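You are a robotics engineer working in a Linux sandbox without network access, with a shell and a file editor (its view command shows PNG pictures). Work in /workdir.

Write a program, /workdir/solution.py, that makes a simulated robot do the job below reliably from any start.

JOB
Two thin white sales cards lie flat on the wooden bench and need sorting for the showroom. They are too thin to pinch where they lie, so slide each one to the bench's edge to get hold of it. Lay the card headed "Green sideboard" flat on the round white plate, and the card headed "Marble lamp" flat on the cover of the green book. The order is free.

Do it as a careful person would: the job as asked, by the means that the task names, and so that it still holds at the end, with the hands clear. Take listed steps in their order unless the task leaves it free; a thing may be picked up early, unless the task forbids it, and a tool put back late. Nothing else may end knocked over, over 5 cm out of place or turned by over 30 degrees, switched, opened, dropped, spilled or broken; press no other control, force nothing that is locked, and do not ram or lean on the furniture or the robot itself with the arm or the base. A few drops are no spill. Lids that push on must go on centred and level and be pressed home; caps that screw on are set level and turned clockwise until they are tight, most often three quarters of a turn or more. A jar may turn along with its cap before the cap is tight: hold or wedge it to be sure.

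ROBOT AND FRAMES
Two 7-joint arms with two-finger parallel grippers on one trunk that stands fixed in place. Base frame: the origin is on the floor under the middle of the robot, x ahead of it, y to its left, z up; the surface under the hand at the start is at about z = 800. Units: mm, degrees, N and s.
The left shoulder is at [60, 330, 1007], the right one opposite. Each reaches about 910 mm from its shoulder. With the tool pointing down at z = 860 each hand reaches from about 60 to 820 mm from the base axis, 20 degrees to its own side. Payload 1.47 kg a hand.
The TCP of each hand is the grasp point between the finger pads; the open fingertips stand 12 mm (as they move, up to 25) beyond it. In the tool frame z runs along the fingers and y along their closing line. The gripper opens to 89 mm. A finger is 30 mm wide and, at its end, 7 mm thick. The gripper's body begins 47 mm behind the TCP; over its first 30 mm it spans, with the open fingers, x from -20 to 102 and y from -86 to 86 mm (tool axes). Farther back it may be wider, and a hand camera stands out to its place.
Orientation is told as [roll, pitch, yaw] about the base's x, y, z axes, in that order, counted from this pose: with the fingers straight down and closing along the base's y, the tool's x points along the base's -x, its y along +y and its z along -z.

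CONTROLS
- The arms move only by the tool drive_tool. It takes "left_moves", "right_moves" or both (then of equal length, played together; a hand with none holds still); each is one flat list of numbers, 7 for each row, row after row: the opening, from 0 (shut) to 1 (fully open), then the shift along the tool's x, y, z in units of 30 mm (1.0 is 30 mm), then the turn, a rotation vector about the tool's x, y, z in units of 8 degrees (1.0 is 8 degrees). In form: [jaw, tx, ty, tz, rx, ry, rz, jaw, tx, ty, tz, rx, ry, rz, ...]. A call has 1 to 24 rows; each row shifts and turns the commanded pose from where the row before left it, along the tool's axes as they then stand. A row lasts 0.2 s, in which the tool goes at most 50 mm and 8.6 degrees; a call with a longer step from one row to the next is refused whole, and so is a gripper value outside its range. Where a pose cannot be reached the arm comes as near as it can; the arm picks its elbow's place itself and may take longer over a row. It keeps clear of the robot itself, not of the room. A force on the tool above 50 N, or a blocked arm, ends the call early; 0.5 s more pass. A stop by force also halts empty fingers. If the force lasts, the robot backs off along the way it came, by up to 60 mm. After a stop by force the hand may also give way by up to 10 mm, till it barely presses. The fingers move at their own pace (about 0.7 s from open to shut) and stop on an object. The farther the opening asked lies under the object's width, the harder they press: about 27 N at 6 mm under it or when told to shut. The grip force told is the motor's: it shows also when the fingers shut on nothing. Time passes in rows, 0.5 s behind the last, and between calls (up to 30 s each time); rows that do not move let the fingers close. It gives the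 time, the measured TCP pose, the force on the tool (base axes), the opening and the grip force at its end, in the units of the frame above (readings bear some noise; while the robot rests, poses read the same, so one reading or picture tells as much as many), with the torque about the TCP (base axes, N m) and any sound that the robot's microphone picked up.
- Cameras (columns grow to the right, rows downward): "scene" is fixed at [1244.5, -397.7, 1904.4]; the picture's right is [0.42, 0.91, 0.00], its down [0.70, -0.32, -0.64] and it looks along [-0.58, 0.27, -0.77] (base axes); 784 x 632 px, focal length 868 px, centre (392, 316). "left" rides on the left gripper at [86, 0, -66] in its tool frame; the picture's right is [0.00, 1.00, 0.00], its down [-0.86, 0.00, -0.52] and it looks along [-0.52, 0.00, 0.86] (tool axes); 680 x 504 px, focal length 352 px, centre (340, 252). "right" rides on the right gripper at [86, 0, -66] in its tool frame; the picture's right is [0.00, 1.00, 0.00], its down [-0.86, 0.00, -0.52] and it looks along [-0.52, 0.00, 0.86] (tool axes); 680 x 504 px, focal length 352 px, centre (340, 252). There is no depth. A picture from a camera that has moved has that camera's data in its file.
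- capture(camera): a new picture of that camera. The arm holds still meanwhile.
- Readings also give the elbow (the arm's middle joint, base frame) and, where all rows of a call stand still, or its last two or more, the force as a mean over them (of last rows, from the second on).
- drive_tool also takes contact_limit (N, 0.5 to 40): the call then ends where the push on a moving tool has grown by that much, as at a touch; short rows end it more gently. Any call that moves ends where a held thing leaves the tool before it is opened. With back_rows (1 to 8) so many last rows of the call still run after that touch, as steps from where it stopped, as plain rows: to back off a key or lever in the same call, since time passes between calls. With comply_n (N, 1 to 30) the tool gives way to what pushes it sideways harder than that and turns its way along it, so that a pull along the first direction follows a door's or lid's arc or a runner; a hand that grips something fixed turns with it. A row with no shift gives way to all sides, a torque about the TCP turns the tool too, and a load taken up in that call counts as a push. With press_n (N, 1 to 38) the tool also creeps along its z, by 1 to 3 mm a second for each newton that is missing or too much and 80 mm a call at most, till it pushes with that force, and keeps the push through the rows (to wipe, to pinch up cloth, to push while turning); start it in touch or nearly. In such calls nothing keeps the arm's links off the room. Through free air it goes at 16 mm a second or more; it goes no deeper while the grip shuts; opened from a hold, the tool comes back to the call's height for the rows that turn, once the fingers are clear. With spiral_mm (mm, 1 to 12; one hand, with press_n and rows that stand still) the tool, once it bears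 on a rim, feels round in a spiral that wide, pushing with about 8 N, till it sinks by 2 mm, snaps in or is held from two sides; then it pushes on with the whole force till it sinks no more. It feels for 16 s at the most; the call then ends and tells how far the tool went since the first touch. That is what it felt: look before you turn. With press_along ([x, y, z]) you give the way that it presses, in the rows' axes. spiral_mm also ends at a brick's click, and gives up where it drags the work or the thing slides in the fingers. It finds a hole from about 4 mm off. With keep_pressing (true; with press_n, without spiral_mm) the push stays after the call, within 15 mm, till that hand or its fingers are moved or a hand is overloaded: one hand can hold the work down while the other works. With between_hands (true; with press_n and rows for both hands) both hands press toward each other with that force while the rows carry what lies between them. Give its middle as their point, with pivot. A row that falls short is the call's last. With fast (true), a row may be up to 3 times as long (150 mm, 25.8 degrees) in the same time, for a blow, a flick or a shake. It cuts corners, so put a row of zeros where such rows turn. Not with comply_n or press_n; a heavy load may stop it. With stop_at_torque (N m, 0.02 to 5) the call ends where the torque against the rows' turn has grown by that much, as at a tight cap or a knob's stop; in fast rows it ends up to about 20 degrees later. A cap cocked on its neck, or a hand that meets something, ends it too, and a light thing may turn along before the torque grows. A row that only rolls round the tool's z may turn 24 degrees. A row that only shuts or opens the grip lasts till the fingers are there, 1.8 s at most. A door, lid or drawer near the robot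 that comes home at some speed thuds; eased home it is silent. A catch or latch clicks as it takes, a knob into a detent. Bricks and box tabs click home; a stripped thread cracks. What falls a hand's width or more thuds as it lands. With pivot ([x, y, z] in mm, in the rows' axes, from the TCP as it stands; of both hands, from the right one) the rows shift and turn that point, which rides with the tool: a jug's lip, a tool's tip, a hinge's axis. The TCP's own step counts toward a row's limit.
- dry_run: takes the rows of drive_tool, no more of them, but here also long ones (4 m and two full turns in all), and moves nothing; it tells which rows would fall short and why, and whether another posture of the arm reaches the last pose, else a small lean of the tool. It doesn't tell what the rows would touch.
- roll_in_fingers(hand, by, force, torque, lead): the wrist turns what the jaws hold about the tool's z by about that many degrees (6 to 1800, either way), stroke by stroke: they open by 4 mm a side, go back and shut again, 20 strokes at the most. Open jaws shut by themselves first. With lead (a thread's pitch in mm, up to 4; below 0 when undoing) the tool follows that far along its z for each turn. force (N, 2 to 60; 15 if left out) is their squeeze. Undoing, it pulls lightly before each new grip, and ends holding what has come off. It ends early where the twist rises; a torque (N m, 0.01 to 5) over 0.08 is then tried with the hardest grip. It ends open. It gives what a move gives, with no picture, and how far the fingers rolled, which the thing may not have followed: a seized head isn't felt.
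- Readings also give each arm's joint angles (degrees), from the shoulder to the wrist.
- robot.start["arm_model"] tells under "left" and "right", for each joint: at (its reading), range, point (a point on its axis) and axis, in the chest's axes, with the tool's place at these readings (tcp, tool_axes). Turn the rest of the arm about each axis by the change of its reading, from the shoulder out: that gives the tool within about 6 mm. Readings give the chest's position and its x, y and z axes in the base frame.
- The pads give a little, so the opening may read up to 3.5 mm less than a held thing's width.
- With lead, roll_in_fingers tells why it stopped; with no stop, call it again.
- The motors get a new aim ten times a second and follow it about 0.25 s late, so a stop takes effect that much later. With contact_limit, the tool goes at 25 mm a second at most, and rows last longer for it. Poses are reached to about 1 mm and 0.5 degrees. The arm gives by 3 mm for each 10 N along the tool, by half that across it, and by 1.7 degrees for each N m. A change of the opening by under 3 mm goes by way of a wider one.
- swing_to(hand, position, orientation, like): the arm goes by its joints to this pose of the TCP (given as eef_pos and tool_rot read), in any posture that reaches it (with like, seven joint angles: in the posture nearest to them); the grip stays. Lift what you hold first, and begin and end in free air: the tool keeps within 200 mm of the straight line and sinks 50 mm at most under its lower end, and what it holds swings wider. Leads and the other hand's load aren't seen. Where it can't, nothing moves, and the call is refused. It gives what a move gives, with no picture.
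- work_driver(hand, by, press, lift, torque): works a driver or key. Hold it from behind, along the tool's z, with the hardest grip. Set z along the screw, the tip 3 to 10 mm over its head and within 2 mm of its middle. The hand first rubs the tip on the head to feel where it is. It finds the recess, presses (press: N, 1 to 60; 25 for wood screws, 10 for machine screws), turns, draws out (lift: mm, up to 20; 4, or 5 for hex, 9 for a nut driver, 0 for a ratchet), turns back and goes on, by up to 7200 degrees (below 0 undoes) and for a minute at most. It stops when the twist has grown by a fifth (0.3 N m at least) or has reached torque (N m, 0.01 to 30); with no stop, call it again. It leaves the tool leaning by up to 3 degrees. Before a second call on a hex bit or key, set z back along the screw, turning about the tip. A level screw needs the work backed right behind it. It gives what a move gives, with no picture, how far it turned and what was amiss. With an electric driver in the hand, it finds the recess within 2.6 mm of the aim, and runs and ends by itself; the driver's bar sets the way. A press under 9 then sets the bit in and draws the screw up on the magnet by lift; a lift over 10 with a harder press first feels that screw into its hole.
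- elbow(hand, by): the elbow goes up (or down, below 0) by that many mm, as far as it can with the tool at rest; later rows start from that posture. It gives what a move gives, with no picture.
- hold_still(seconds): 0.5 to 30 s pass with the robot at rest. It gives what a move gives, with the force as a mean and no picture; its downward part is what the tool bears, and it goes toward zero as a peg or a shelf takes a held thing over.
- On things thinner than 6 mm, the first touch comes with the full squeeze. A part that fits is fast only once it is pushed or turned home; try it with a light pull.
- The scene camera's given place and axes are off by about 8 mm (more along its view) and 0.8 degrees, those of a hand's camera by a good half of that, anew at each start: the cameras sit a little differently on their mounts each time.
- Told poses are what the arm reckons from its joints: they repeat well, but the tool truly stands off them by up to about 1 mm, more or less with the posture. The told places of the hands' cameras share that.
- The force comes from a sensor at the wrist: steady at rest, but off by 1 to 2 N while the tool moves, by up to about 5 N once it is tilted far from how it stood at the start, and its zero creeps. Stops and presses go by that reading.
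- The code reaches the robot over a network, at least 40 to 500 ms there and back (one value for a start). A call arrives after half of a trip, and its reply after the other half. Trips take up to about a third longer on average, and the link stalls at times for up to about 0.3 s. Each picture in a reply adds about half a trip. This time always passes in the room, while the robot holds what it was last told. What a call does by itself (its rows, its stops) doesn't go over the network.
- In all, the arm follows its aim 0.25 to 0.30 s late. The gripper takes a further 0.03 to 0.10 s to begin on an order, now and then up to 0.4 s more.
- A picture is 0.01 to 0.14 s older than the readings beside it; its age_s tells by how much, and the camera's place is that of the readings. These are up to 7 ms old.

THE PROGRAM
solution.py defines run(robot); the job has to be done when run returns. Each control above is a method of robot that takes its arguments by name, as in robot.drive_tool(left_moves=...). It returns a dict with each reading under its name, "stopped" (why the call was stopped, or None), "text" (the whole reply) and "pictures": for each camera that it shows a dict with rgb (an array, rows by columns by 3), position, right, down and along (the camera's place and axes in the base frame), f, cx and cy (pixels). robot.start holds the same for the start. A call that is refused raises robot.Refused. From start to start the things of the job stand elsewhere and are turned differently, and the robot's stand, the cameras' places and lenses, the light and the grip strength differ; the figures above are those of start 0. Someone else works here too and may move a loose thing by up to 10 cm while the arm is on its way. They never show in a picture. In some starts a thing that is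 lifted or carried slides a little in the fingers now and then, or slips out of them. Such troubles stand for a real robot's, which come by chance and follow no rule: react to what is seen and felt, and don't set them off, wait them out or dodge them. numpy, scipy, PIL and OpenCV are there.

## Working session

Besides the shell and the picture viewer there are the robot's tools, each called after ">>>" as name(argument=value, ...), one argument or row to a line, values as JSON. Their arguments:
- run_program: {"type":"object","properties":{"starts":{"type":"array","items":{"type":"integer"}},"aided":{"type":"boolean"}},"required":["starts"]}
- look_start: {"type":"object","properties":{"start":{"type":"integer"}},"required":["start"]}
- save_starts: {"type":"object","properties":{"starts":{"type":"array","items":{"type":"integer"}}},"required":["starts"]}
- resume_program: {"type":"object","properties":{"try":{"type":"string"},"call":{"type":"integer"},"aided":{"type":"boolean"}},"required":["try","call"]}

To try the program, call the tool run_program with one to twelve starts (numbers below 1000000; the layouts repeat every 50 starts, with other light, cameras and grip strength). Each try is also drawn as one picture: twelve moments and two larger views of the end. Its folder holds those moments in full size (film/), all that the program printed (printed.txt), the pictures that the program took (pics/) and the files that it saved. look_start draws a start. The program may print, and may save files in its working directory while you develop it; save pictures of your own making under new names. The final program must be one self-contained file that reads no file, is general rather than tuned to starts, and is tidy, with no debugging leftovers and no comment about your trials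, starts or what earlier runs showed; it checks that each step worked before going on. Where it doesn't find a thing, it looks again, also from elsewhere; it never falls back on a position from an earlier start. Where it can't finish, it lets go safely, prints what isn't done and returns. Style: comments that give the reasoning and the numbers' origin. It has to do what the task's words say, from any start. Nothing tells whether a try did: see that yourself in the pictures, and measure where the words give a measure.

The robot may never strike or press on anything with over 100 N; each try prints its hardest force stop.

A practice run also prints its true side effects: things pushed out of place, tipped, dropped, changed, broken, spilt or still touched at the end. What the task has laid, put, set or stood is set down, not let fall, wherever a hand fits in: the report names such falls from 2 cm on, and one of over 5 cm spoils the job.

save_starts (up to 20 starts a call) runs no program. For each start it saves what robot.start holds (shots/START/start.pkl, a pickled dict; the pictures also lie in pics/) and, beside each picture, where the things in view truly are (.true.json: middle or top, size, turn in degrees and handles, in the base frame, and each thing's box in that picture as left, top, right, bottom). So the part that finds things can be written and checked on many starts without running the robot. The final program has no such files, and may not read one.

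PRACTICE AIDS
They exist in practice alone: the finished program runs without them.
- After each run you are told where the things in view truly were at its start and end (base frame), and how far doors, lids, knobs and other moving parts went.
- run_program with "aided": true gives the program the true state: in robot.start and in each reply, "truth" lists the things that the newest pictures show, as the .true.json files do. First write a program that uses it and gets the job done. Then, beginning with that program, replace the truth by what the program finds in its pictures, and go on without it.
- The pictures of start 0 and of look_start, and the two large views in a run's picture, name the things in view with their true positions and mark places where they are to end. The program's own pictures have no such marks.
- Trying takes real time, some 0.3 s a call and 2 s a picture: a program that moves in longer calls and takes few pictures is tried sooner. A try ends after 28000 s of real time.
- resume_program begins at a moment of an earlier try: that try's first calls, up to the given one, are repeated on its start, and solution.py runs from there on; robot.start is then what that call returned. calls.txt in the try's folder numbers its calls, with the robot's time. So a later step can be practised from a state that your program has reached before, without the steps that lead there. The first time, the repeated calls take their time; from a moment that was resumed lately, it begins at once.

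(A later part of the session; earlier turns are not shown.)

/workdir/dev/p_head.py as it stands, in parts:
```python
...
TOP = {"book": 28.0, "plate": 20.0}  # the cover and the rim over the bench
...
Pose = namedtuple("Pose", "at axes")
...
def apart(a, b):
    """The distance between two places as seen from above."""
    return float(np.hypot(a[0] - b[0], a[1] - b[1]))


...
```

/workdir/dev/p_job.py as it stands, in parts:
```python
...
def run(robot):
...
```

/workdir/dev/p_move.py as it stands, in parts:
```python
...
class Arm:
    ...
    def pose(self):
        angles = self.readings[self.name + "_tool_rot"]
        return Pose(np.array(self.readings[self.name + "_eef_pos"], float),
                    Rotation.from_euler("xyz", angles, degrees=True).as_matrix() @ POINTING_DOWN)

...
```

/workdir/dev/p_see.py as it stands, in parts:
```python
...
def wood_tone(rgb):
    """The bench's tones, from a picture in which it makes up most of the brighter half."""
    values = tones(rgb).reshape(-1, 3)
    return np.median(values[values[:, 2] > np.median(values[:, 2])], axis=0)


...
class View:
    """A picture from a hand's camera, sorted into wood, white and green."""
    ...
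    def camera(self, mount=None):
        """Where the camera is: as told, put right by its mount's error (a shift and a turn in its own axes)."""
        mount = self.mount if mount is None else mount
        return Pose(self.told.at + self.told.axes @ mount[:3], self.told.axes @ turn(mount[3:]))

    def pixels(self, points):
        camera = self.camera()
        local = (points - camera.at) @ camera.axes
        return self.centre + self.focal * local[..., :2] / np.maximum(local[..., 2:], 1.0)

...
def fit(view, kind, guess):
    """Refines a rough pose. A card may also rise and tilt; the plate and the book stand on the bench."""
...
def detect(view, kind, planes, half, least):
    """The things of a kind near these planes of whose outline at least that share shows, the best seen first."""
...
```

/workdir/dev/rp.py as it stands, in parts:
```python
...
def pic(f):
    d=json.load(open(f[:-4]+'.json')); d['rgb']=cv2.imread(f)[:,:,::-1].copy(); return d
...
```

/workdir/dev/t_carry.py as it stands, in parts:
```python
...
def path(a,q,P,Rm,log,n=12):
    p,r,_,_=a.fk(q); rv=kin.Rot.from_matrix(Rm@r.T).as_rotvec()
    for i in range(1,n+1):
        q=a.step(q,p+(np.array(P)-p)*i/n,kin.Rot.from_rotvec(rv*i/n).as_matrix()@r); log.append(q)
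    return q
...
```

>>> run_program(
  starts=[20,21,22,23,24,25,26,27,28,29,30,31],
)

```text
start 20: the program ran to its end; ended at 376 s after 172 calls; force stops 0; side effects: none; picture: runs/048_start20/film.png
truly, at the start (base frame, mm): sideboard sales card middle [469.0, 198.0, 800.0], turned 147.0 degrees; side plate middle [776.0, 60.0, 810.0], turned -16.0 degrees; lamp sales card middle [537.0, 61.0, 800.0], turned -86.0 degrees; dark linen book middle [749.0, -196.0, 814.0], turned 162.0 degrees
truly, at the end (base frame, mm): sideboard sales card middle [774.0, 60.0, 809.0], turned 159.0 degrees; side plate middle [776.0, 60.0, 810.0], turned -16.0 degrees; lamp sales card middle [752.0, -199.0, 828.0], turned -111.0 degrees; dark linen book middle [749.0, -196.0, 814.0], turned 162.0 degrees
truly, parts that move: left cabinet door turns from 0 (shut) to 100 (open) degrees: 0 at the start, 0 to 0 on the way, 0 at the end; ink pad lid turns from 0 (shut) to 175 (open) degrees: -0 at the start, -0 to -0 on the way, -0 at the end; right cabinet door turns from 0 (shut) to 100 (open) degrees: 0 at the start, 0 to 0 on the way, 0 at the end; kitchen scale tare button slides from 0 (shut) to 2 (open) mm: -0 at the start, -0 to -0 on the way, -0 at the end
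"Green sideboard" lies on the plate.
"Marble lamp" lies on the book.

start 21: the program ran to its end; ended at 307 s after 187 calls; force stops 0; side effects: none; picture: runs/048_start21/film.png
truly, at the start (base frame, mm): sideboard sales card middle [445.0, 306.0, 800.0], turned 57.0 degrees; side plate middle [721.0, 186.0, 810.0], turned 35.0 degrees; lamp sales card middle [490.0, -230.0, 800.0], turned -88.0 degrees; dark linen book middle [731.0, -156.0, 814.0], turned -89.0 degrees; kitchen scale tare button middle [679.0, -465.0, 819.0], slid to -0.0 (shut 0.0, open 2.0)
truly, at the end (base frame, mm): sideboard sales card middle [725.0, 179.0, 810.0], turned 85.0 degrees; side plate middle [721.0, 186.0, 810.0], turned 35.0 degrees; lamp sales card middle [735.0, -158.0, 828.0], turned -97.0 degrees; dark linen book middle [731.0, -156.0, 814.0], turned -89.0 degrees; kitchen scale tare button middle [679.0, -465.0, 819.0], slid to -0.0 (shut 0.0, open 2.0)
truly, parts that move: kitchen scale tare button slides from 0 (shut) to 2 (open) mm: -0 at the start, -0 to -0 on the way, -0 at the end; left cabinet door turns from 0 (shut) to 100 (open) degrees: 0 at the start, 0 to 0 on the way, 0 at the end; ink pad lid turns from 0 (shut) to 175 (open) degrees: -0 at the start, -0 to -0 on the way, -0 at the end; right cabinet door turns from 0 (shut) to 100 (open) degrees: 0 at the start, 0 to 0 on the way, 0 at the end
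"Green sideboard" lies on the plate.
"Marble lamp" lies on the book.

start 22: the program ran to its end; ended at 260 s after 160 calls; force stops 0; side effects: none; picture: runs/048_start22/film.png
truly, at the start (base frame, mm): sideboard sales card middle [382.0, 122.0, 800.0], turned -63.0 degrees; side plate middle [630.0, 1.0, 810.0], turned -169.0 degrees; lamp sales card middle [410.0, -167.0, 800.0], turned -91.0 degrees; dark linen book middle [680.0, -229.0, 814.0], turned -179.0 degrees; kitchen scale tare button middle [579.0, -465.0, 819.0], slid to -0.0 (shut 0.0, open 2.0); kitchen scale middle [665.0, -410.0, 809.0], turned -90.0 degrees; left cabinet door middle [806.0, 115.0, 1000.0], turned to 0.0 degrees (shut 0.0, open 100.0)
truly, at the end (base frame, mm): sideboard sales card middle [630.0, 6.0, 809.0], turned -62.0 degrees; side plate middle [630.0, 1.0, 810.0], turned -169.0 degrees; lamp sales card middle [682.0, -233.0, 828.0], turned -101.0 degrees; dark linen book middle [680.0, -229.0, 814.0], turned -179.0 degrees; kitchen scale tare button middle [579.0, -465.0, 819.0], slid to -0.0 (shut 0.0, open 2.0); glass candle holder middle [610.0, -590.0, 865.0], turned -90.0 degrees; kitchen scale middle [665.0, -410.0, 809.0], turned -90.0 degrees
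truly, parts that move: kitchen scale tare button slides from 0 (shut) to 2 (open) mm: -0 at the start, -0 to -0 on the way, -0 at the end; left cabinet door turns from 0 (shut) to 100 (open) degrees: 0 at the start, 0 to 0 on the way, 0 at the end; right cabinet door turns from 0 (shut) to 100 (open) degrees: 0 at the start, 0 to 0 on the way, 0 at the end; ink pad lid turns from 0 (shut) to 175 (open) degrees: -0 at the start, -0 to -0 on the way, -0 at the end
"Green sideboard" lies on the plate.
"Marble lamp" lies on the book.

start 23: the program ran to its end; ended at 258 s after 163 calls; force stops 0; side effects: none; picture: runs/048_start23/film.png
truly, at the start (base frame, mm): sideboard sales card middle [399.0, 220.0, 800.0], turned 80.0 degrees; side plate middle [672.0, 256.0, 810.0], turned 32.0 degrees; lamp sales card middle [406.0, -126.0, 800.0], turned 160.0 degrees; dark linen book middle [627.0, -51.0, 814.0], turned 159.0 degrees; right cabinet door middle [856.0, -65.0, 1000.0], turned to 0.0 degrees (shut 0.0, open 100.0); kitchen scale tare button middle [629.0, -415.0, 819.0], slid to -0.0 (shut 0.0, open 2.0); kitchen scale middle [715.0, -360.0, 809.0], turned -90.0 degrees
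truly, at the end (base frame, mm): sideboard sales card middle [673.0, 254.0, 809.0], turned 110.0 degrees; side plate middle [672.0, 256.0, 810.0], turned 32.0 degrees; lamp sales card middle [624.0, -56.0, 828.0], turned 154.0 degrees; dark linen book middle [627.0, -51.0, 814.0], turned 159.0 degrees; kitchen scale tare button middle [629.0, -415.0, 819.0], slid to -0.0 (shut 0.0, open 2.0); glass candle holder middle [660.0, -540.0, 865.0], turned -90.0 degrees
truly, parts that move: right cabinet door turns from 0 (shut) to 100 (open) degrees: 0 at the start, 0 to 0 on the way, 0 at the end; kitchen scale tare button slides from 0 (shut) to 2 (open) mm: -0 at the start, -0 to -0 on the way, -0 at the end; left cabinet door turns from 0 (shut) to 100 (open) degrees: 0 at the start, 0 to 0 on the way, 0 at the end; ink pad lid turns from 0 (shut) to 175 (open) degrees: -0 at the start, -0 to -0 on the way, -0 at the end
"Green sideboard" lies on the plate.
"Marble lamp" lies on the book.

start 24: the program ran to its end; ended at 324 s after 175 calls; force stops 0; side effects: none; picture: runs/048_start24/film.png
truly, at the start (base frame, mm): sideboard sales card middle [439.0, 14.0, 800.0], turned 132.0 degrees; side plate middle [725.0, 125.0, 810.0], turned -70.0 degrees; lamp sales card middle [469.0, -298.0, 800.0], turned -102.0 degrees; dark linen book middle [669.0, -137.0, 814.0], turned -28.0 degrees; kitchen scale tare button middle [629.0, -415.0, 819.0], slid to -0.0 (shut 0.0, open 2.0); kitchen scale middle [715.0, -360.0, 809.0], turned -90.0 degrees
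truly, at the end (base frame, mm): sideboard sales card middle [722.0, 133.0, 810.0], turned 144.0 degrees; side plate middle [725.0, 125.0, 810.0], turned -70.0 degrees; lamp sales card middle [669.0, -142.0, 828.0], turned -114.0 degrees; dark linen book middle [669.0, -137.0, 814.0], turned -28.0 degrees; kitchen scale tare button middle [629.0, -415.0, 819.0], slid to -0.0 (shut 0.0, open 2.0); glass candle holder middle [660.0, -540.0, 865.0], turned -90.0 degrees
truly, parts that move: kitchen scale tare button slides from 0 (shut) to 2 (open) mm: -0 at the start, -0 to -0 on the way, -0 at the end; left cabinet door turns from 0 (shut) to 100 (open) degrees: 0 at the start, 0 to 0 on the way, 0 at the end; right cabinet door turns from 0 (shut) to 100 (open) degrees: 0 at the start, 0 to 0 on the way, 0 at the end; ink pad lid turns from 0 (shut) to 175 (open) degrees: -0 at the start, -0 to -0 on the way, -0 at the end
"Green sideboard" lies on the plate.
"Marble lamp" lies on the book.

start 25: the program ran to its end; ended at 310 s after 177 calls; force stops 0; side effects: none; picture: runs/048_start25/film.png
truly, at the start (base frame, mm): sideboard sales card middle [440.0, 152.0, 800.0], turned -54.0 degrees; side plate middle [718.0, 252.0, 810.0], turned 93.0 degrees; lamp sales card middle [348.0, -29.0, 800.0], turned -95.0 degrees; dark linen book middle [537.0, -40.0, 814.0], turned 175.0 degrees; right cabinet door middle [806.0, -115.0, 1000.0], turned to 0.0 degrees (shut 0.0, open 100.0); left cabinet door middle [806.0, 115.0, 1000.0], turned to 0.0 degrees (shut 0.0, open 100.0)
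truly, at the end (base frame, mm): sideboard sales card middle [714.0, 258.0, 810.0], turned -31.0 degrees; side plate middle [718.0, 252.0, 810.0], turned 93.0 degrees; lamp sales card middle [535.0, -43.0, 828.0], turned -93.0 degrees; dark linen book middle [537.0, -40.0, 814.0], turned 175.0 degrees; kitchen scale tare button middle [579.0, -465.0, 819.0], slid to -0.0 (shut 0.0, open 2.0); glass candle holder middle [610.0, -590.0, 865.0], turned -90.0 degrees; kitchen scale middle [665.0, -410.0, 809.0], turned -90.0 degrees
truly, parts that move: right cabinet door turns from 0 (shut) to 100 (open) degrees: 0 at the start, 0 to 0 on the way, 0 at the end; left cabinet door turns from 0 (shut) to 100 (open) degrees: 0 at the start, 0 to 0 on the way, 0 at the end; kitchen scale tare button slides from 0 (shut) to 2 (open) mm: -0 at the start, -0 to -0 on the way, -0 at the end; ink pad lid turns from 0 (shut) to 175 (open) degrees: -0 at the start, -0 to -0 on the way, -0 at the end
"Green sideboard" lies on the plate.
"Marble lamp" lies on the book.

start 26: the program ran to its end; ended at 373 s after 214 calls; force stops 0; side effects: none; picture: runs/048_start26/film.png
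truly, at the start (base frame, mm): sideboard sales card middle [422.0, 181.0, 800.0], turned -178.0 degrees; side plate middle [700.0, 105.0, 810.0], turned -91.0 degrees; lamp sales card middle [484.0, -321.0, 800.0], turned 11.0 degrees; dark linen book middle [727.0, -170.0, 814.0], turned 115.0 degrees
truly, at the end (base frame, mm): sideboard sales card middle [698.0, 106.0, 809.0], turned -162.0 degrees; side plate middle [700.0, 105.0, 810.0], turned -91.0 degrees; lamp sales card middle [730.0, -169.0, 828.0], turned -36.0 degrees; dark linen book middle [727.0, -170.0, 814.0], turned 115.0 degrees
truly, parts that move: left cabinet door turns from 0 (shut) to 100 (open) degrees: 0 at the start, 0 to 0 on the way, 0 at the end; ink pad lid turns from 0 (shut) to 175 (open) degrees: -0 at the start, -0 to -0 on the way, -0 at the end; right cabinet door turns from 0 (shut) to 100 (open) degrees: 0 at the start, 0 to 0 on the way, 0 at the end; kitchen scale tare button slides from 0 (shut) to 2 (open) mm: -0 at the start, -0 to -0 on the way, -0 at the end
Looking again: a card is no longer where it was
Looking again: "Green sideboard" is not under the fingertips
"Green sideboard" lies on the plate.
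"Marble lamp" lies on the book.

start 27: the program ran to its end; ended at 354 s after 198 calls; force stops 0; side effects: none; picture: runs/048_start27/film.png
truly, at the start (base frame, mm): sideboard sales card middle [471.0, 117.0, 800.0], turned 71.0 degrees; side plate middle [721.0, -4.0, 810.0], turned 81.0 degrees; lamp sales card middle [504.0, -244.0, 800.0], turned -3.0 degrees; dark linen book middle [732.0, -241.0, 814.0], turned -163.0 degrees; kitchen scale tare button middle [629.0, -515.0, 819.0], slid to -0.0 (shut 0.0, open 2.0)
truly, at the end (base frame, mm): sideboard sales card middle [718.0, -4.0, 809.0], turned 83.0 degrees; side plate middle [721.0, -4.0, 810.0], turned 81.0 degrees; lamp sales card middle [733.0, -245.0, 828.0], turned -13.0 degrees; dark linen book middle [732.0, -241.0, 814.0], turned -163.0 degrees; kitchen scale tare button middle [629.0, -515.0, 819.0], slid to -0.0 (shut 0.0, open 2.0)
truly, parts that move: kitchen scale tare button slides from 0 (shut) to 2 (open) mm: -0 at the start, -0 to -0 on the way, -0 at the end; left cabinet door turns from 0 (shut) to 100 (open) degrees: 0 at the start, 0 to 0 on the way, 0 at the end; ink pad lid turns from 0 (shut) to 175 (open) degrees: -0 at the start, -0 to -0 on the way, -0 at the end; right cabinet door turns from 0 (shut) to 100 (open) degrees: -0 at the start, -0 to -0 on the way, -0 at the end
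Looking again: "Green sideboard" is not under the fingertips
"Green sideboard" lies on the plate.
"Marble lamp" lies on the book.

start 28: the program ran to its end; ended at 1095 s after 694 calls; force stops 0; side effects: none; picture: runs/048_start28/film.png
truly, at the start (base frame, mm): sideboard sales card middle [469.0, 262.0, 800.0], turned -101.0 degrees; side plate middle [794.0, 144.0, 810.0], turned -151.0 degrees; lamp sales card middle [519.0, -119.0, 800.0], turned 142.0 degrees; dark linen book middle [736.0, -121.0, 814.0], turned 164.0 degrees; ink pad lid middle [848.0, 346.0, 814.0], turned to -0.0 degrees (shut 0.0, open 175.0); ink pad middle [849.0, 346.0, 806.0], turned -90.0 degrees; left cabinet door middle [906.0, 114.0, 1000.0], turned to 0.0 degrees (shut 0.0, open 100.0)
truly, at the end (base frame, mm): sideboard sales card middle [469.0, 262.0, 800.0], turned -101.0 degrees; side plate middle [794.0, 144.0, 810.0], turned -151.0 degrees; lamp sales card middle [519.0, -119.0, 800.0], turned 142.0 degrees; dark linen book middle [736.0, -121.0, 814.0], turned 164.0 degrees
truly, parts that move: ink pad lid turns from 0 (shut) to 175 (open) degrees: -0 at the start, -0 to -0 on the way, -0 at the end; left cabinet door turns from 0 (shut) to 100 (open) degrees: 0 at the start, 0 to 0 on the way, 0 at the end; kitchen scale tare button slides from 0 (shut) to 2 (open) mm: -0 at the start, -0 to -0 on the way, -0 at the end; right cabinet door turns from 0 (shut) to 100 (open) degrees: 0 at the start, 0 to 0 on the way, 0 at the end
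Looking again: not found: the plate
Looking again: not found: the plate
Looking again: not found: the plate
Looking again: not found: the plate
Looking again: not found: the plate
Looking again: not found: the plate
Looking again: not found: the plate
Looking again: not found: the plate
Looking again: not found: the plate
Looking again: not found: the plate
Looking again: not found: the plate
Looking again: not found: the plate
NOT DONE: "Green sideboard" was not seen lying flat on the plate.
NOT DONE: "Marble lamp" was not seen lying flat on the book.

start 29: the program ran to its end; ended at 333 s after 169 calls; force stops 0; side effects: none; picture: runs/048_start29/film.png
truly, at the start (base frame, mm): sideboard sales card middle [396.0, -82.0, 800.0], turned -34.0 degrees; side plate middle [700.0, 74.0, 810.0], turned -111.0 degrees; lamp sales card middle [393.0, -259.0, 800.0], turned -86.0 degrees; dark linen book middle [701.0, -176.0, 814.0], turned 179.0 degrees; kitchen scale tare button middle [629.0, -515.0, 819.0], slid to -0.0 (shut 0.0, open 2.0)
truly, at the end (base frame, mm): sideboard sales card middle [700.0, 74.0, 809.0], turned -20.0 degrees; side plate middle [700.0, 74.0, 810.0], turned -111.0 degrees; lamp sales card middle [706.0, -178.0, 828.0], turned -94.0 degrees; dark linen book middle [701.0, -176.0, 814.0], turned 179.0 degrees; kitchen scale tare button middle [629.0, -515.0, 819.0], slid to -0.0 (shut 0.0, open 2.0)
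truly, parts that move: kitchen scale tare button slides from 0 (shut) to 2 (open) mm: -0 at the start, -0 to -0 on the way, -0 at the end; left cabinet door turns from 0 (shut) to 100 (open) degrees: 0 at the start, 0 to 0 on the way, 0 at the end; ink pad lid turns from 0 (shut) to 175 (open) degrees: -0 at the start, -0 to -0 on the way, -0 at the end; right cabinet door turns from 0 (shut) to 100 (open) degrees: 0 at the start, 0 to 0 on the way, 0 at the end
"Green sideboard" lies on the plate.
"Marble lamp" lies on the book.

start 30: the program ran to its end; ended at 348 s after 201 calls; force stops 0; side effects: none; picture: runs/048_start30/film.png
truly, at the start (base frame, mm): sideboard sales card middle [321.0, 15.0, 800.0], turned -91.0 degrees; side plate middle [575.0, 57.0, 810.0], turned -52.0 degrees; lamp sales card middle [319.0, -148.0, 800.0], turned -57.0 degrees; dark linen book middle [530.0, -201.0, 814.0], turned -16.0 degrees; left cabinet door middle [806.0, 65.0, 1000.0], turned to 0.0 degrees (shut 0.0, open 100.0); kitchen scale tare button middle [579.0, -515.0, 819.0], slid to -0.0 (shut 0.0, open 2.0); ink pad lid middle [748.0, 320.0, 814.0], turned to -0.0 degrees (shut 0.0, open 175.0); kitchen scale middle [665.0, -460.0, 809.0], turned -90.0 degrees; ink pad middle [749.0, 320.0, 806.0], turned -90.0 degrees; right cabinet door middle [806.0, -165.0, 1000.0], turned to 0.0 degrees (shut 0.0, open 100.0)
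truly, at the end (base frame, mm): sideboard sales card middle [577.0, 55.0, 809.0], turned -84.0 degrees; side plate middle [575.0, 57.0, 810.0], turned -52.0 degrees; lamp sales card middle [533.0, -197.0, 828.0], turned -106.0 degrees; dark linen book middle [530.0, -201.0, 814.0], turned -16.0 degrees; kitchen scale tare button middle [579.0, -515.0, 819.0], slid to -0.0 (shut 0.0, open 2.0); kitchen scale middle [665.0, -460.0, 809.0], turned -90.0 degrees
truly, parts that move: left cabinet door turns from 0 (shut) to 100 (open) degrees: 0 at the start, 0 to 0 on the way, 0 at the end; kitchen scale tare button slides from 0 (shut) to 2 (open) mm: -0 at the start, -0 to -0 on the way, -0 at the end; ink pad lid turns from 0 (shut) to 175 (open) degrees: -0 at the start, -0 to -0 on the way, -0 at the end; right cabinet door turns from 0 (shut) to 100 (open) degrees: 0 at the start, 0 to 0 on the way, 0 at the end
Looking again: "Green sideboard" is no longer at the edge
"Green sideboard" lies on the plate.
"Marble lamp" lies on the book.

start 31: the program ran to its end; ended at 350 s after 192 calls; force stops 0; side effects: none; picture: runs/048_start31/film.png
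truly, at the start (base frame, mm): sideboard sales card middle [481.0, 373.0, 800.0], turned -88.0 degrees; side plate middle [709.0, 172.0, 810.0], turned -169.0 degrees; lamp sales card middle [522.0, 152.0, 800.0], turned 106.0 degrees; dark linen book middle [624.0, -110.0, 814.0], turned 112.0 degrees; left cabinet door middle [856.0, 164.0, 1000.0], turned to 0.0 degrees (shut 0.0, open 100.0)
truly, at the end (base frame, mm): sideboard sales card middle [710.0, 175.0, 811.0], turned -68.0 degrees; side plate middle [709.0, 172.0, 810.0], turned -169.0 degrees; lamp sales card middle [624.0, -108.0, 828.0], turned 101.0 degrees; dark linen book middle [624.0, -110.0, 814.0], turned 112.0 degrees; kitchen scale tare button middle [629.0, -415.0, 819.0], slid to -0.0 (shut 0.0, open 2.0); glass candle holder middle [660.0, -540.0, 865.0], turned -90.0 degrees
truly, parts that move: left cabinet door turns from 0 (shut) to 100 (open) degrees: 0 at the start, 0 to 0 on the way, 0 at the end; kitchen scale tare button slides from 0 (shut) to 2 (open) mm: -0 at the start, -0 to -0 on the way, -0 at the end; right cabinet door turns from 0 (shut) to 100 (open) degrees: 0 at the start, 0 to 0 on the way, 0 at the end; ink pad lid turns from 0 (shut) to 175 (open) degrees: -0 at the start, -0 to -0 on the way, -0 at the end
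"Green sideboard" lies on the plate.
"Marble lamp" lies on the book.
```

```bash
cd /workdir; cp solution.py dev/good_048.py; ls runs/048_start28; ls runs/048_start28/pics | head -60; head -70 runs/048_start28/calls.txt | cut -c1-150; cat dev/rp.py
```

```text
calls.txt
film
film.png
pics
printed.txt
solution.py
000_left.json
000_left.png
000_right.json
000_right.png
000_scene.json
000_scene.png
009_left.json
009_left.png
014_right.json
014_right.png
019_left.json
019_left.png
024_right.json
024_right.png
029_left.json
029_left.png
034_right.json
034_right.png
039_left.json
039_left.png
042_left.json
042_left.png
046_left.json
046_left.png
052_right.json
052_right.png
057_left.json
057_left.png
062_right.json
062_right.png
067_left.json
067_left.png
072_right.json
072_right.png
076_right.json
076_right.png
081_left.json
081_left.png
086_right.json
086_right.png
091_left.json
091_left.png
096_right.json
096_right.png
100_left.json
100_left.png
105_right.json
105_right.png
110_left.json
110_left.png
114_left.json
114_left.png
117_left.json
117_left.png
123_right.json
123_right.png
128_left.json
128_left.png
132_right.json
132_right.png
1 2.9 s drive_tool
2 8.3 s swing_to
3 10.3 s drive_tool
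4 14.8 s swing_to
5 15.1 s dry_run
6 17.3 s drive_tool
7 17.6 s capture
8 21.2 s drive_tool
9 21.5 s dry_run
10 23.6 s drive_tool
11 24.0 s capture
12 27.6 s drive_tool
13 27.9 s dry_run
14 29.9 s drive_tool
15 30.2 s capture
16 33.8 s drive_tool
17 34.1 s dry_run
18 36.5 s drive_tool
19 36.8 s capture
20 40.7 s drive_tool
21 41.0 s dry_run
22 42.4 s drive_tool
23 42.7 s capture
24 45.2 s drive_tool
25 45.5 s dry_run
26 46.9 s drive_tool
27 47.2 s capture
28 49.7 s drive_tool
29 50.0 s dry_run
30 52.6 s drive_tool
31 53.0 s capture
32 54.4 s dry_run
33 57.0 s drive_tool
34 57.3 s capture
35 58.6 s dry_run
36 61.8 s drive_tool
37 62.1 s capture
38 65.7 s drive_tool
39 67.9 s swing_to
40 68.2 s dry_run
41 70.0 s drive_tool
42 70.3 s capture
43 73.3 s drive_tool
44 73.6 s dry_run
45 75.7 s drive_tool
46 76.0 s capture
47 79.3 s drive_tool
48 79.6 s dry_run
49 81.6 s drive_tool
50 81.9 s capture
51 85.2 s drive_tool
52 85.5 s dry_run
53 87.3 s drive_tool
54 87.6 s capture
55 90.7 s drive_tool
56 91.0 s dry_run
57 93.2 s drive_tool
58 93.6 s capture
59 95.4 s dry_run
60 97.2 s drive_tool
61 97.5 s capture
62 101.7 s drive_tool
63 102.0 s dry_run
64 104.2 s drive_tool
65 104.5 s capture
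66 107.7 s drive_tool
67 108.0 s dry_run
68 110.0 s drive_tool
69 110.3 s capture
70 114.3 s drive_tool
# replay helper: views of a run
import sys,json,glob,pickle,os
exec(open('dev/p_head.py').read()+open('dev/p_see.py').read())
np.set_printoptions(precision=1,suppress=True,linewidth=200)
def pic(f):
    d=json.load(open(f[:-4]+'.json')); d['rgb']=cv2.imread(f)[:,:,::-1].copy(); return d
def views(run):
    log=pickle.load(open(run+'/log.pkl','rb'))
    fs=[f for f in sorted(glob.glob(run+'/pics/*.png')) if not os.path.basename(f).startswith('000')]
    assert len(fs)==len(log),(len(fs),len(log))
    wood={c:wood_tone(pic(f'{run}/pics/000_{c}.png')['rgb']) for c in ('left','right')}
    out=[]
    for f,(n,c,T,m) in zip(fs,log):
        p=pic(f); v=View(p,wood[c],m[c]); v.file=f; v.n=n; v.cam=c; v.T=T; v.rgb=p['rgb']; v.final=log[-1][3][c]; out.append(v)
    return out
```

View /workdir/runs/048_start28/film.png

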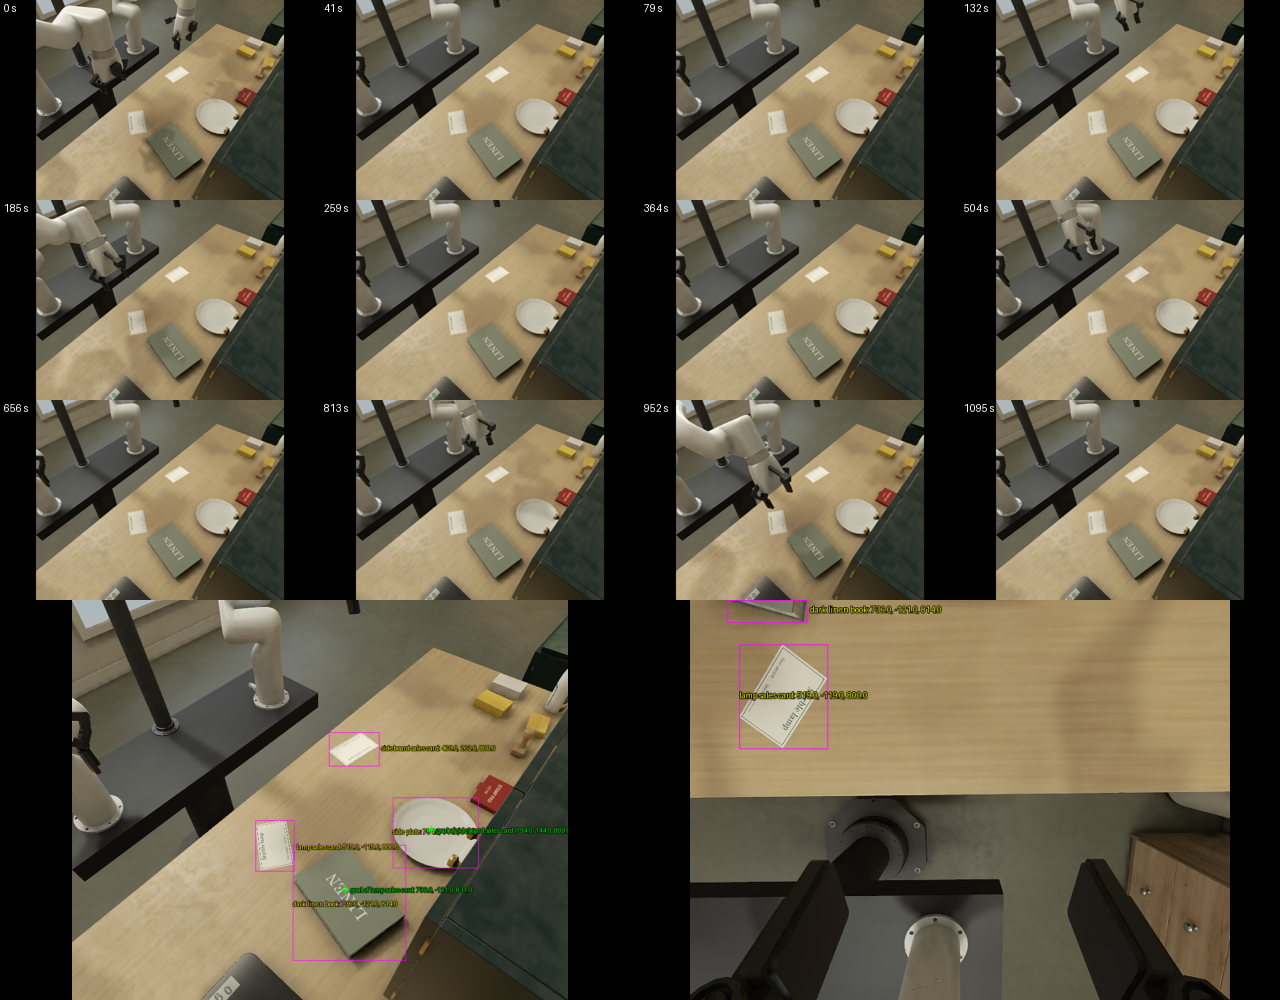

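```bash
cd /workdir; cat >> dev/rp.py <<'E'
def plain_views(run,n=None):
    fs=[f for f in sorted(glob.glob(run+'/pics/*.png')) if not os.path.basename(f).startswith('000')][:n]
    wood={c:wood_tone(pic(f'{run}/pics/000_{c}.png')['rgb']) for c in ('left','right')}
    out=[]
    for f in fs:
        c='left' if 'left' in f else 'right'
        p=pic(f); v=View(p,wood[c],np.zeros(6)); v.file=f; v.cam=c; v.rgb=p['rgb']; out.append(v)
    return out
E
python3 - <<'E'
exec(open('dev/rp.py').read())
vs=plain_views('runs/048_start28',14)
P=np.array([794,144,820.])
tiles=[]
for v in vs:
    px=v.pixels(P)
    c=v.camera().at
    pl=Pose(np.array([c[0]+40,c[1],820.]),np.eye(3))
    fs=detect(v,'plate',[pl],(330,330),0.0)
    f2=fit(v,'plate',Pose(P,np.eye(3)))
    print(v.file[-14:],c,px,[(f.pose.at,round(f.seen,2)) for f in fs],'| from truth',f2.pose.at,round(f2.seen,2))
    if 0<px[0]<680 and 0<px[1]<504:
        im=v.rgb[:,:,::-1].copy()
        for p in f2.pixels: cv2.circle(im,(int(p[0]),int(p[1])),1,(0,0,255),-1)
        tiles.append(im)
while len(tiles)%2: tiles.append(np.zeros_like(tiles[0]))
cv2.imwrite('dev/a.jpg',np.vstack([np.hstack(tiles[i:i+2]) for i in range(0,min(len(tiles),6),2)]))
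E
```

```text
s/009_left.png [ 381.   149.5 1140.3] [ 347.2 -226.7] [(array([417. , 303.5, 820. ]), 0.0)] | from truth [794. 144. 820.] 0.0
/014_right.png [ 381.2 -150.9 1139.8] [   1.7 -231.3] [(array([ 489.2, -174.9,  820. ]), 0.0)] | from truth [794. 144. 820.] 0.0
s/019_left.png [ 620.4  229.6 1139.4] [436.7  46.7] [(array([801.8, 151.2, 820. ]), np.float64(0.6))] | from truth [801.8 151.1 820. ] 0.6
/024_right.png [ 620.  -130.3 1140.1] [32.9 49.4] [(array([ 478. , -156.3,  820. ]), 0.0)] | from truth [795.4 148.5 820. ] 0.36
s/029_left.png [ 410.7  329.4 1140.6] [ 549.1 -190. ] [(array([522.7, 233.4, 820. ]), 0.0)] | from truth [794. 144. 820.] 0.0
/034_right.png [ 410.5 -330.3 1140.4] [-197.4 -192.4] [(array([ 500.5, -192.3,  820. ]), 0.0)] | from truth [794. 144. 820.] 0.0
s/039_left.png [ 400.8   19.4 1140.8] [ 196.1 -202. ] [(array([ 506.8, -168.6,  820. ]), 0.0)] | from truth [794. 144. 820.] 0.0
s/042_left.png [ 620.7   40.4 1142.7] [225.1  52.7] [(array([798.7, 153. , 825.8]), np.float64(0.62))] | from truth [800.  154.1 823.2] 0.62
s/046_left.png [ 621.3  399.6 1139.7] [624.2  51.9] [(array([745.3, 195.6, 820. ]), 0.0)] | from truth [799.2 150.7 822.8] 0.4
/052_right.png [ 620.5 -331.3 1141.3] [-191.4   48.6] [(array([ 504.5, -187.3,  820. ]), 0.0)] | from truth [794. 144. 820.] 0.0
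s/057_left.png [ 500.8  149.7 1141.6] [344.1 -86.2] [(array([564.8, -56.3, 820. ]), 0.0)] | from truth [801.9 153.  820.2] 0.18
/062_right.png [ 500.2 -150.5 1139.5] [  7.7 -91.2] [(array([552.2, -72.5, 820. ]), 0.0)] | from truth [794. 144. 820.] 0.0
s/067_left.png [ 432.   269.  1120.4] [ 486.  -185.8] [(array([534., 289., 820.]), 0.0)] | from truth [794. 144. 820.] 0.0
/072_right.png [ 483.9 -108.3 1119.2] [  31.8 -130.8] [(array([553.9, -72.3, 820. ]), 0.0)] | from truth [794. 144. 820.] 0.0
```

View /workdir/dev/a.jpg

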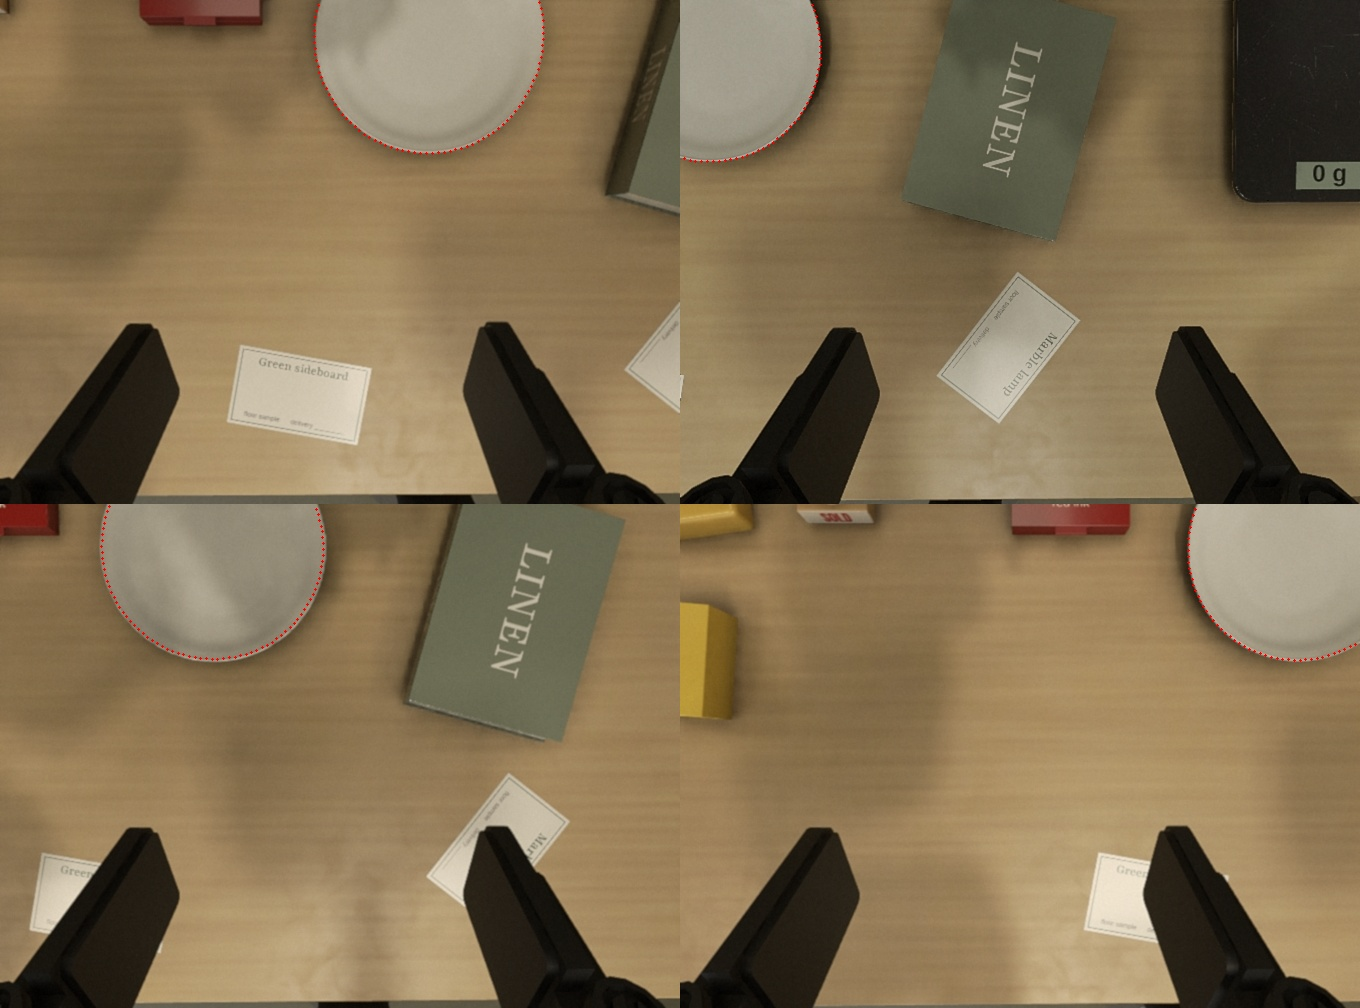

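```bash
cd /workdir; cat dev/t_false.py; nproc; ls runs | tail -40 | tr '\n' ' '; ls shots | tr '\n' ' '
```

```text
exec(open('dev/t_shade.py').read().split("VAR=")[0])
def one(run):
    s=int(run.split('start')[1]); T=truth(s); out=[]
    try: vs=views(run)
    except Exception as e: return []
    for v in vs[:45]:
        cam=v.camera()
        if not 1100<cam.at[2]<1160: continue
        p=cam.at+[40,0,0]
        for kind in TOP:
            c=np.array([*T[kind]['centre'][:2],800+TOP[kind]])
            f=detect(v,kind,[Pose(np.array([p[0],p[1],c[2]]),np.eye(3))],(330,330),0.1)
            if f: out.append((run,v.n,kind,f[0].seen,apart(f[0].pose.at,c),apart(p,c)))
    return out
if __name__=='__main__':
    runs=[r for r in sorted(glob.glob('runs/0*')) if os.path.exists(r+'/log.pkl') and r[5:8] in ('011','012','018','040')]
    with Pool(2) as p: R=sum(p.map(one,runs),[])
    for kind in TOP:
        print(kind)
        for r in sorted([r for r in R if r[2]==kind and r[4]>12],key=lambda r:-r[3])[:8]: print('   false',r[0],r[1],np.round(r[3:],2).tolist())
        for lo,hi in((0.3,0.5),(0.5,0.6),(0.6,0.7),(0.7,0.8),(0.8,1.1)):
            e=[r[4] for r in R if r[2]==kind and lo<=r[3]<hi]; print('  ',lo,len(e),np.round(np.percentile(e,[50,90,100]),1) if e else '')
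2
032_start52 033_start52 034_start52 035_start52 036_start52 037_start52 038_start52 039_start52 040_start102 040_start2 040_start52 040_start62 040_start63 040_start64 040_start67 040_start69 041_start69 042_start69 043_start69 044_start69 045_start69 046_start102 047_start102 047_start103 047_start114 047_start119 047_start2 047_start69 048_start20 048_start21 048_start22 048_start23 048_start24 048_start25 048_start26 048_start27 048_start28 048_start29 048_start30 048_start31 0 1 10 11 12 13 14 15 16 17 18 19 2 3 4 5 6 7 8 9 
```

```bash
cd /workdir; cat > dev/t_false2.py <<'E'
exec(open('dev/rp.py').read())
from multiprocessing import Pool
cv2.setNumThreads(1)
TR={20:((776,60),(749,-196)),21:((721,186),(731,-156)),22:((630,1),(680,-229)),23:((672,256),(627,-51)),24:((725,125),(669,-137)),25:((718,252),(537,-40)),
26:((700,105),(727,-170)),27:((721,-4),(732,-241)),28:((794,144),(736,-121)),29:((700,74),(701,-176)),30:((575,57),(530,-201)),31:((709,172),(624,-110))}
def one(run):
    s=int(run.split('start')[1]); T=dict(zip(('plate','book'),TR[s])); out=[]
    for v in plain_views(run,40):
        cam=v.camera()
        if not 1100<cam.at[2]<1160 or cam.axes[2,2]>-0.9: continue
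        p=cam.at+[40,0,0]
        for kind in TOP:
            c=np.array([*T[kind],800+TOP[kind]])
            f=detect(v,kind,[Pose(np.array([p[0],p[1],c[2]]),np.eye(3))],(330,330),0.1)
            if f: out.append((run,v.file[-14:],kind,f[0].seen,apart(f[0].pose.at,c),apart(p,c),*f[0].pose.at[:2]))
    return out
if __name__=='__main__':
    runs=sorted(glob.glob('runs/048*'))
    with Pool(2) as p: R=sum(p.map(one,runs),[])
    for kind in TOP:
        print(kind)
        for r in sorted([r for r in R if r[2]==kind and r[4]>25],key=lambda r:-r[3])[:12]: print('   false',r[0],r[1],np.round(r[3:],2).tolist())
        for lo,hi in((0.2,0.3),(0.3,0.4),(0.4,0.5),(0.5,0.6),(0.6,0.7),(0.7,0.8),(0.8,1.1)):
            e=[r[4] for r in R if r[2]==kind and lo<=r[3]<hi]; print('  ',lo,len(e),np.round(np.percentile(e,[50,90,100]),1) if e else '')
        print('  own looks',sorted(round(float(r[3]),2) for r in R if r[2]==kind and r[5]<30)[:20])
E
time python3 dev/t_false2.py
```

```text
book
   false runs/048_start25 /076_right.png [0.51, 129.23, 186.92, 408.65, -24.92]
   false runs/048_start25 s/046_left.png [0.48, 131.23, 224.6, 406.61, -54.86]
   false runs/048_start25 s/071_left.png [0.48, 39.51, 211.23, 502.64, -59.5]
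   false runs/048_start31 s/146_left.png [0.46, 521.95, 503.4, 428.61, 374.0]
   false runs/048_start25 /014_right.png [0.45, 48.43, 161.59, 489.49, -30.58]
   false runs/048_start31 /014_right.png [0.45, 428.25, 207.18, 244.27, -307.99]
   false runs/048_start27 /014_right.png [0.44, 497.08, 323.96, 245.06, -340.87]
   false runs/048_start29 /014_right.png [0.44, 486.33, 281.1, 244.15, -342.73]
   false runs/048_start30 /018_right.png [0.44, 54.14, 119.77, 478.13, -185.5]
   false runs/048_start24 /014_right.png [0.43, 462.28, 248.27, 244.7, -320.5]
   false runs/048_start25 s/009_left.png [0.42, 53.74, 223.33, 485.91, -56.66]
   false runs/048_start28 /034_right.png [0.4, 542.96, 354.0, 301.65, -446.8]
   0.2 44 [531.8 766.9 785.4]
   0.3 26 [483.5 527.2 552.5]
   0.4 10 [279.7 499.6 521.9]
   0.5 7 [ 13.8  63.1 129.2]
   0.6 5 [ 3.4 13.2 16.2]
   0.7 8 [ 4.9 17.2 17.3]
   0.8 55 [4.8 6.5 7.7]
  own looks [0.97, 0.98, 1.0, 1.0, 1.0, 1.0, 1.0, 1.0, 1.0, 1.0, 1.0, 1.0, 1.0, 1.0, 1.0, 1.0, 1.0, 1.0, 1.0, 1.0]
plate
   false runs/048_start27 /213_right.png [0.2, 410.23, 343.15, 339.68, 147.29]
   false runs/048_start29 s/179_left.png [0.2, 439.65, 344.46, 329.93, -163.36]
   false runs/048_start23 /170_right.png [0.19, 351.12, 358.31, 338.76, 145.37]
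   false runs/048_start24 s/185_left.png [0.17, 467.38, 382.28, 327.99, -121.63]
   false runs/048_start25 /187_right.png [0.17, 466.92, 435.66, 277.58, 96.93]
   0.2 2 [424.9 436.7 439.7]
   0.3 0 
   0.4 3 [5.8 6.6 6.8]
   0.5 21 [3.7 8.3 8.6]
   0.6 15 [ 7.5 10.3 10.6]
   0.7 5 [5.8 7.6 8. ]
   0.8 48 [4.5 6.8 8.8]
  own looks [0.93, 0.93, 1.0, 1.0, 1.0, 1.0, 1.0, 1.0, 1.0, 1.0, 1.0, 1.0, 1.0, 1.0, 1.0, 1.0, 1.0, 1.0, 1.0, 1.0]
real	0m59.050s
user	1m50.929s
sys	0m2.022s
```

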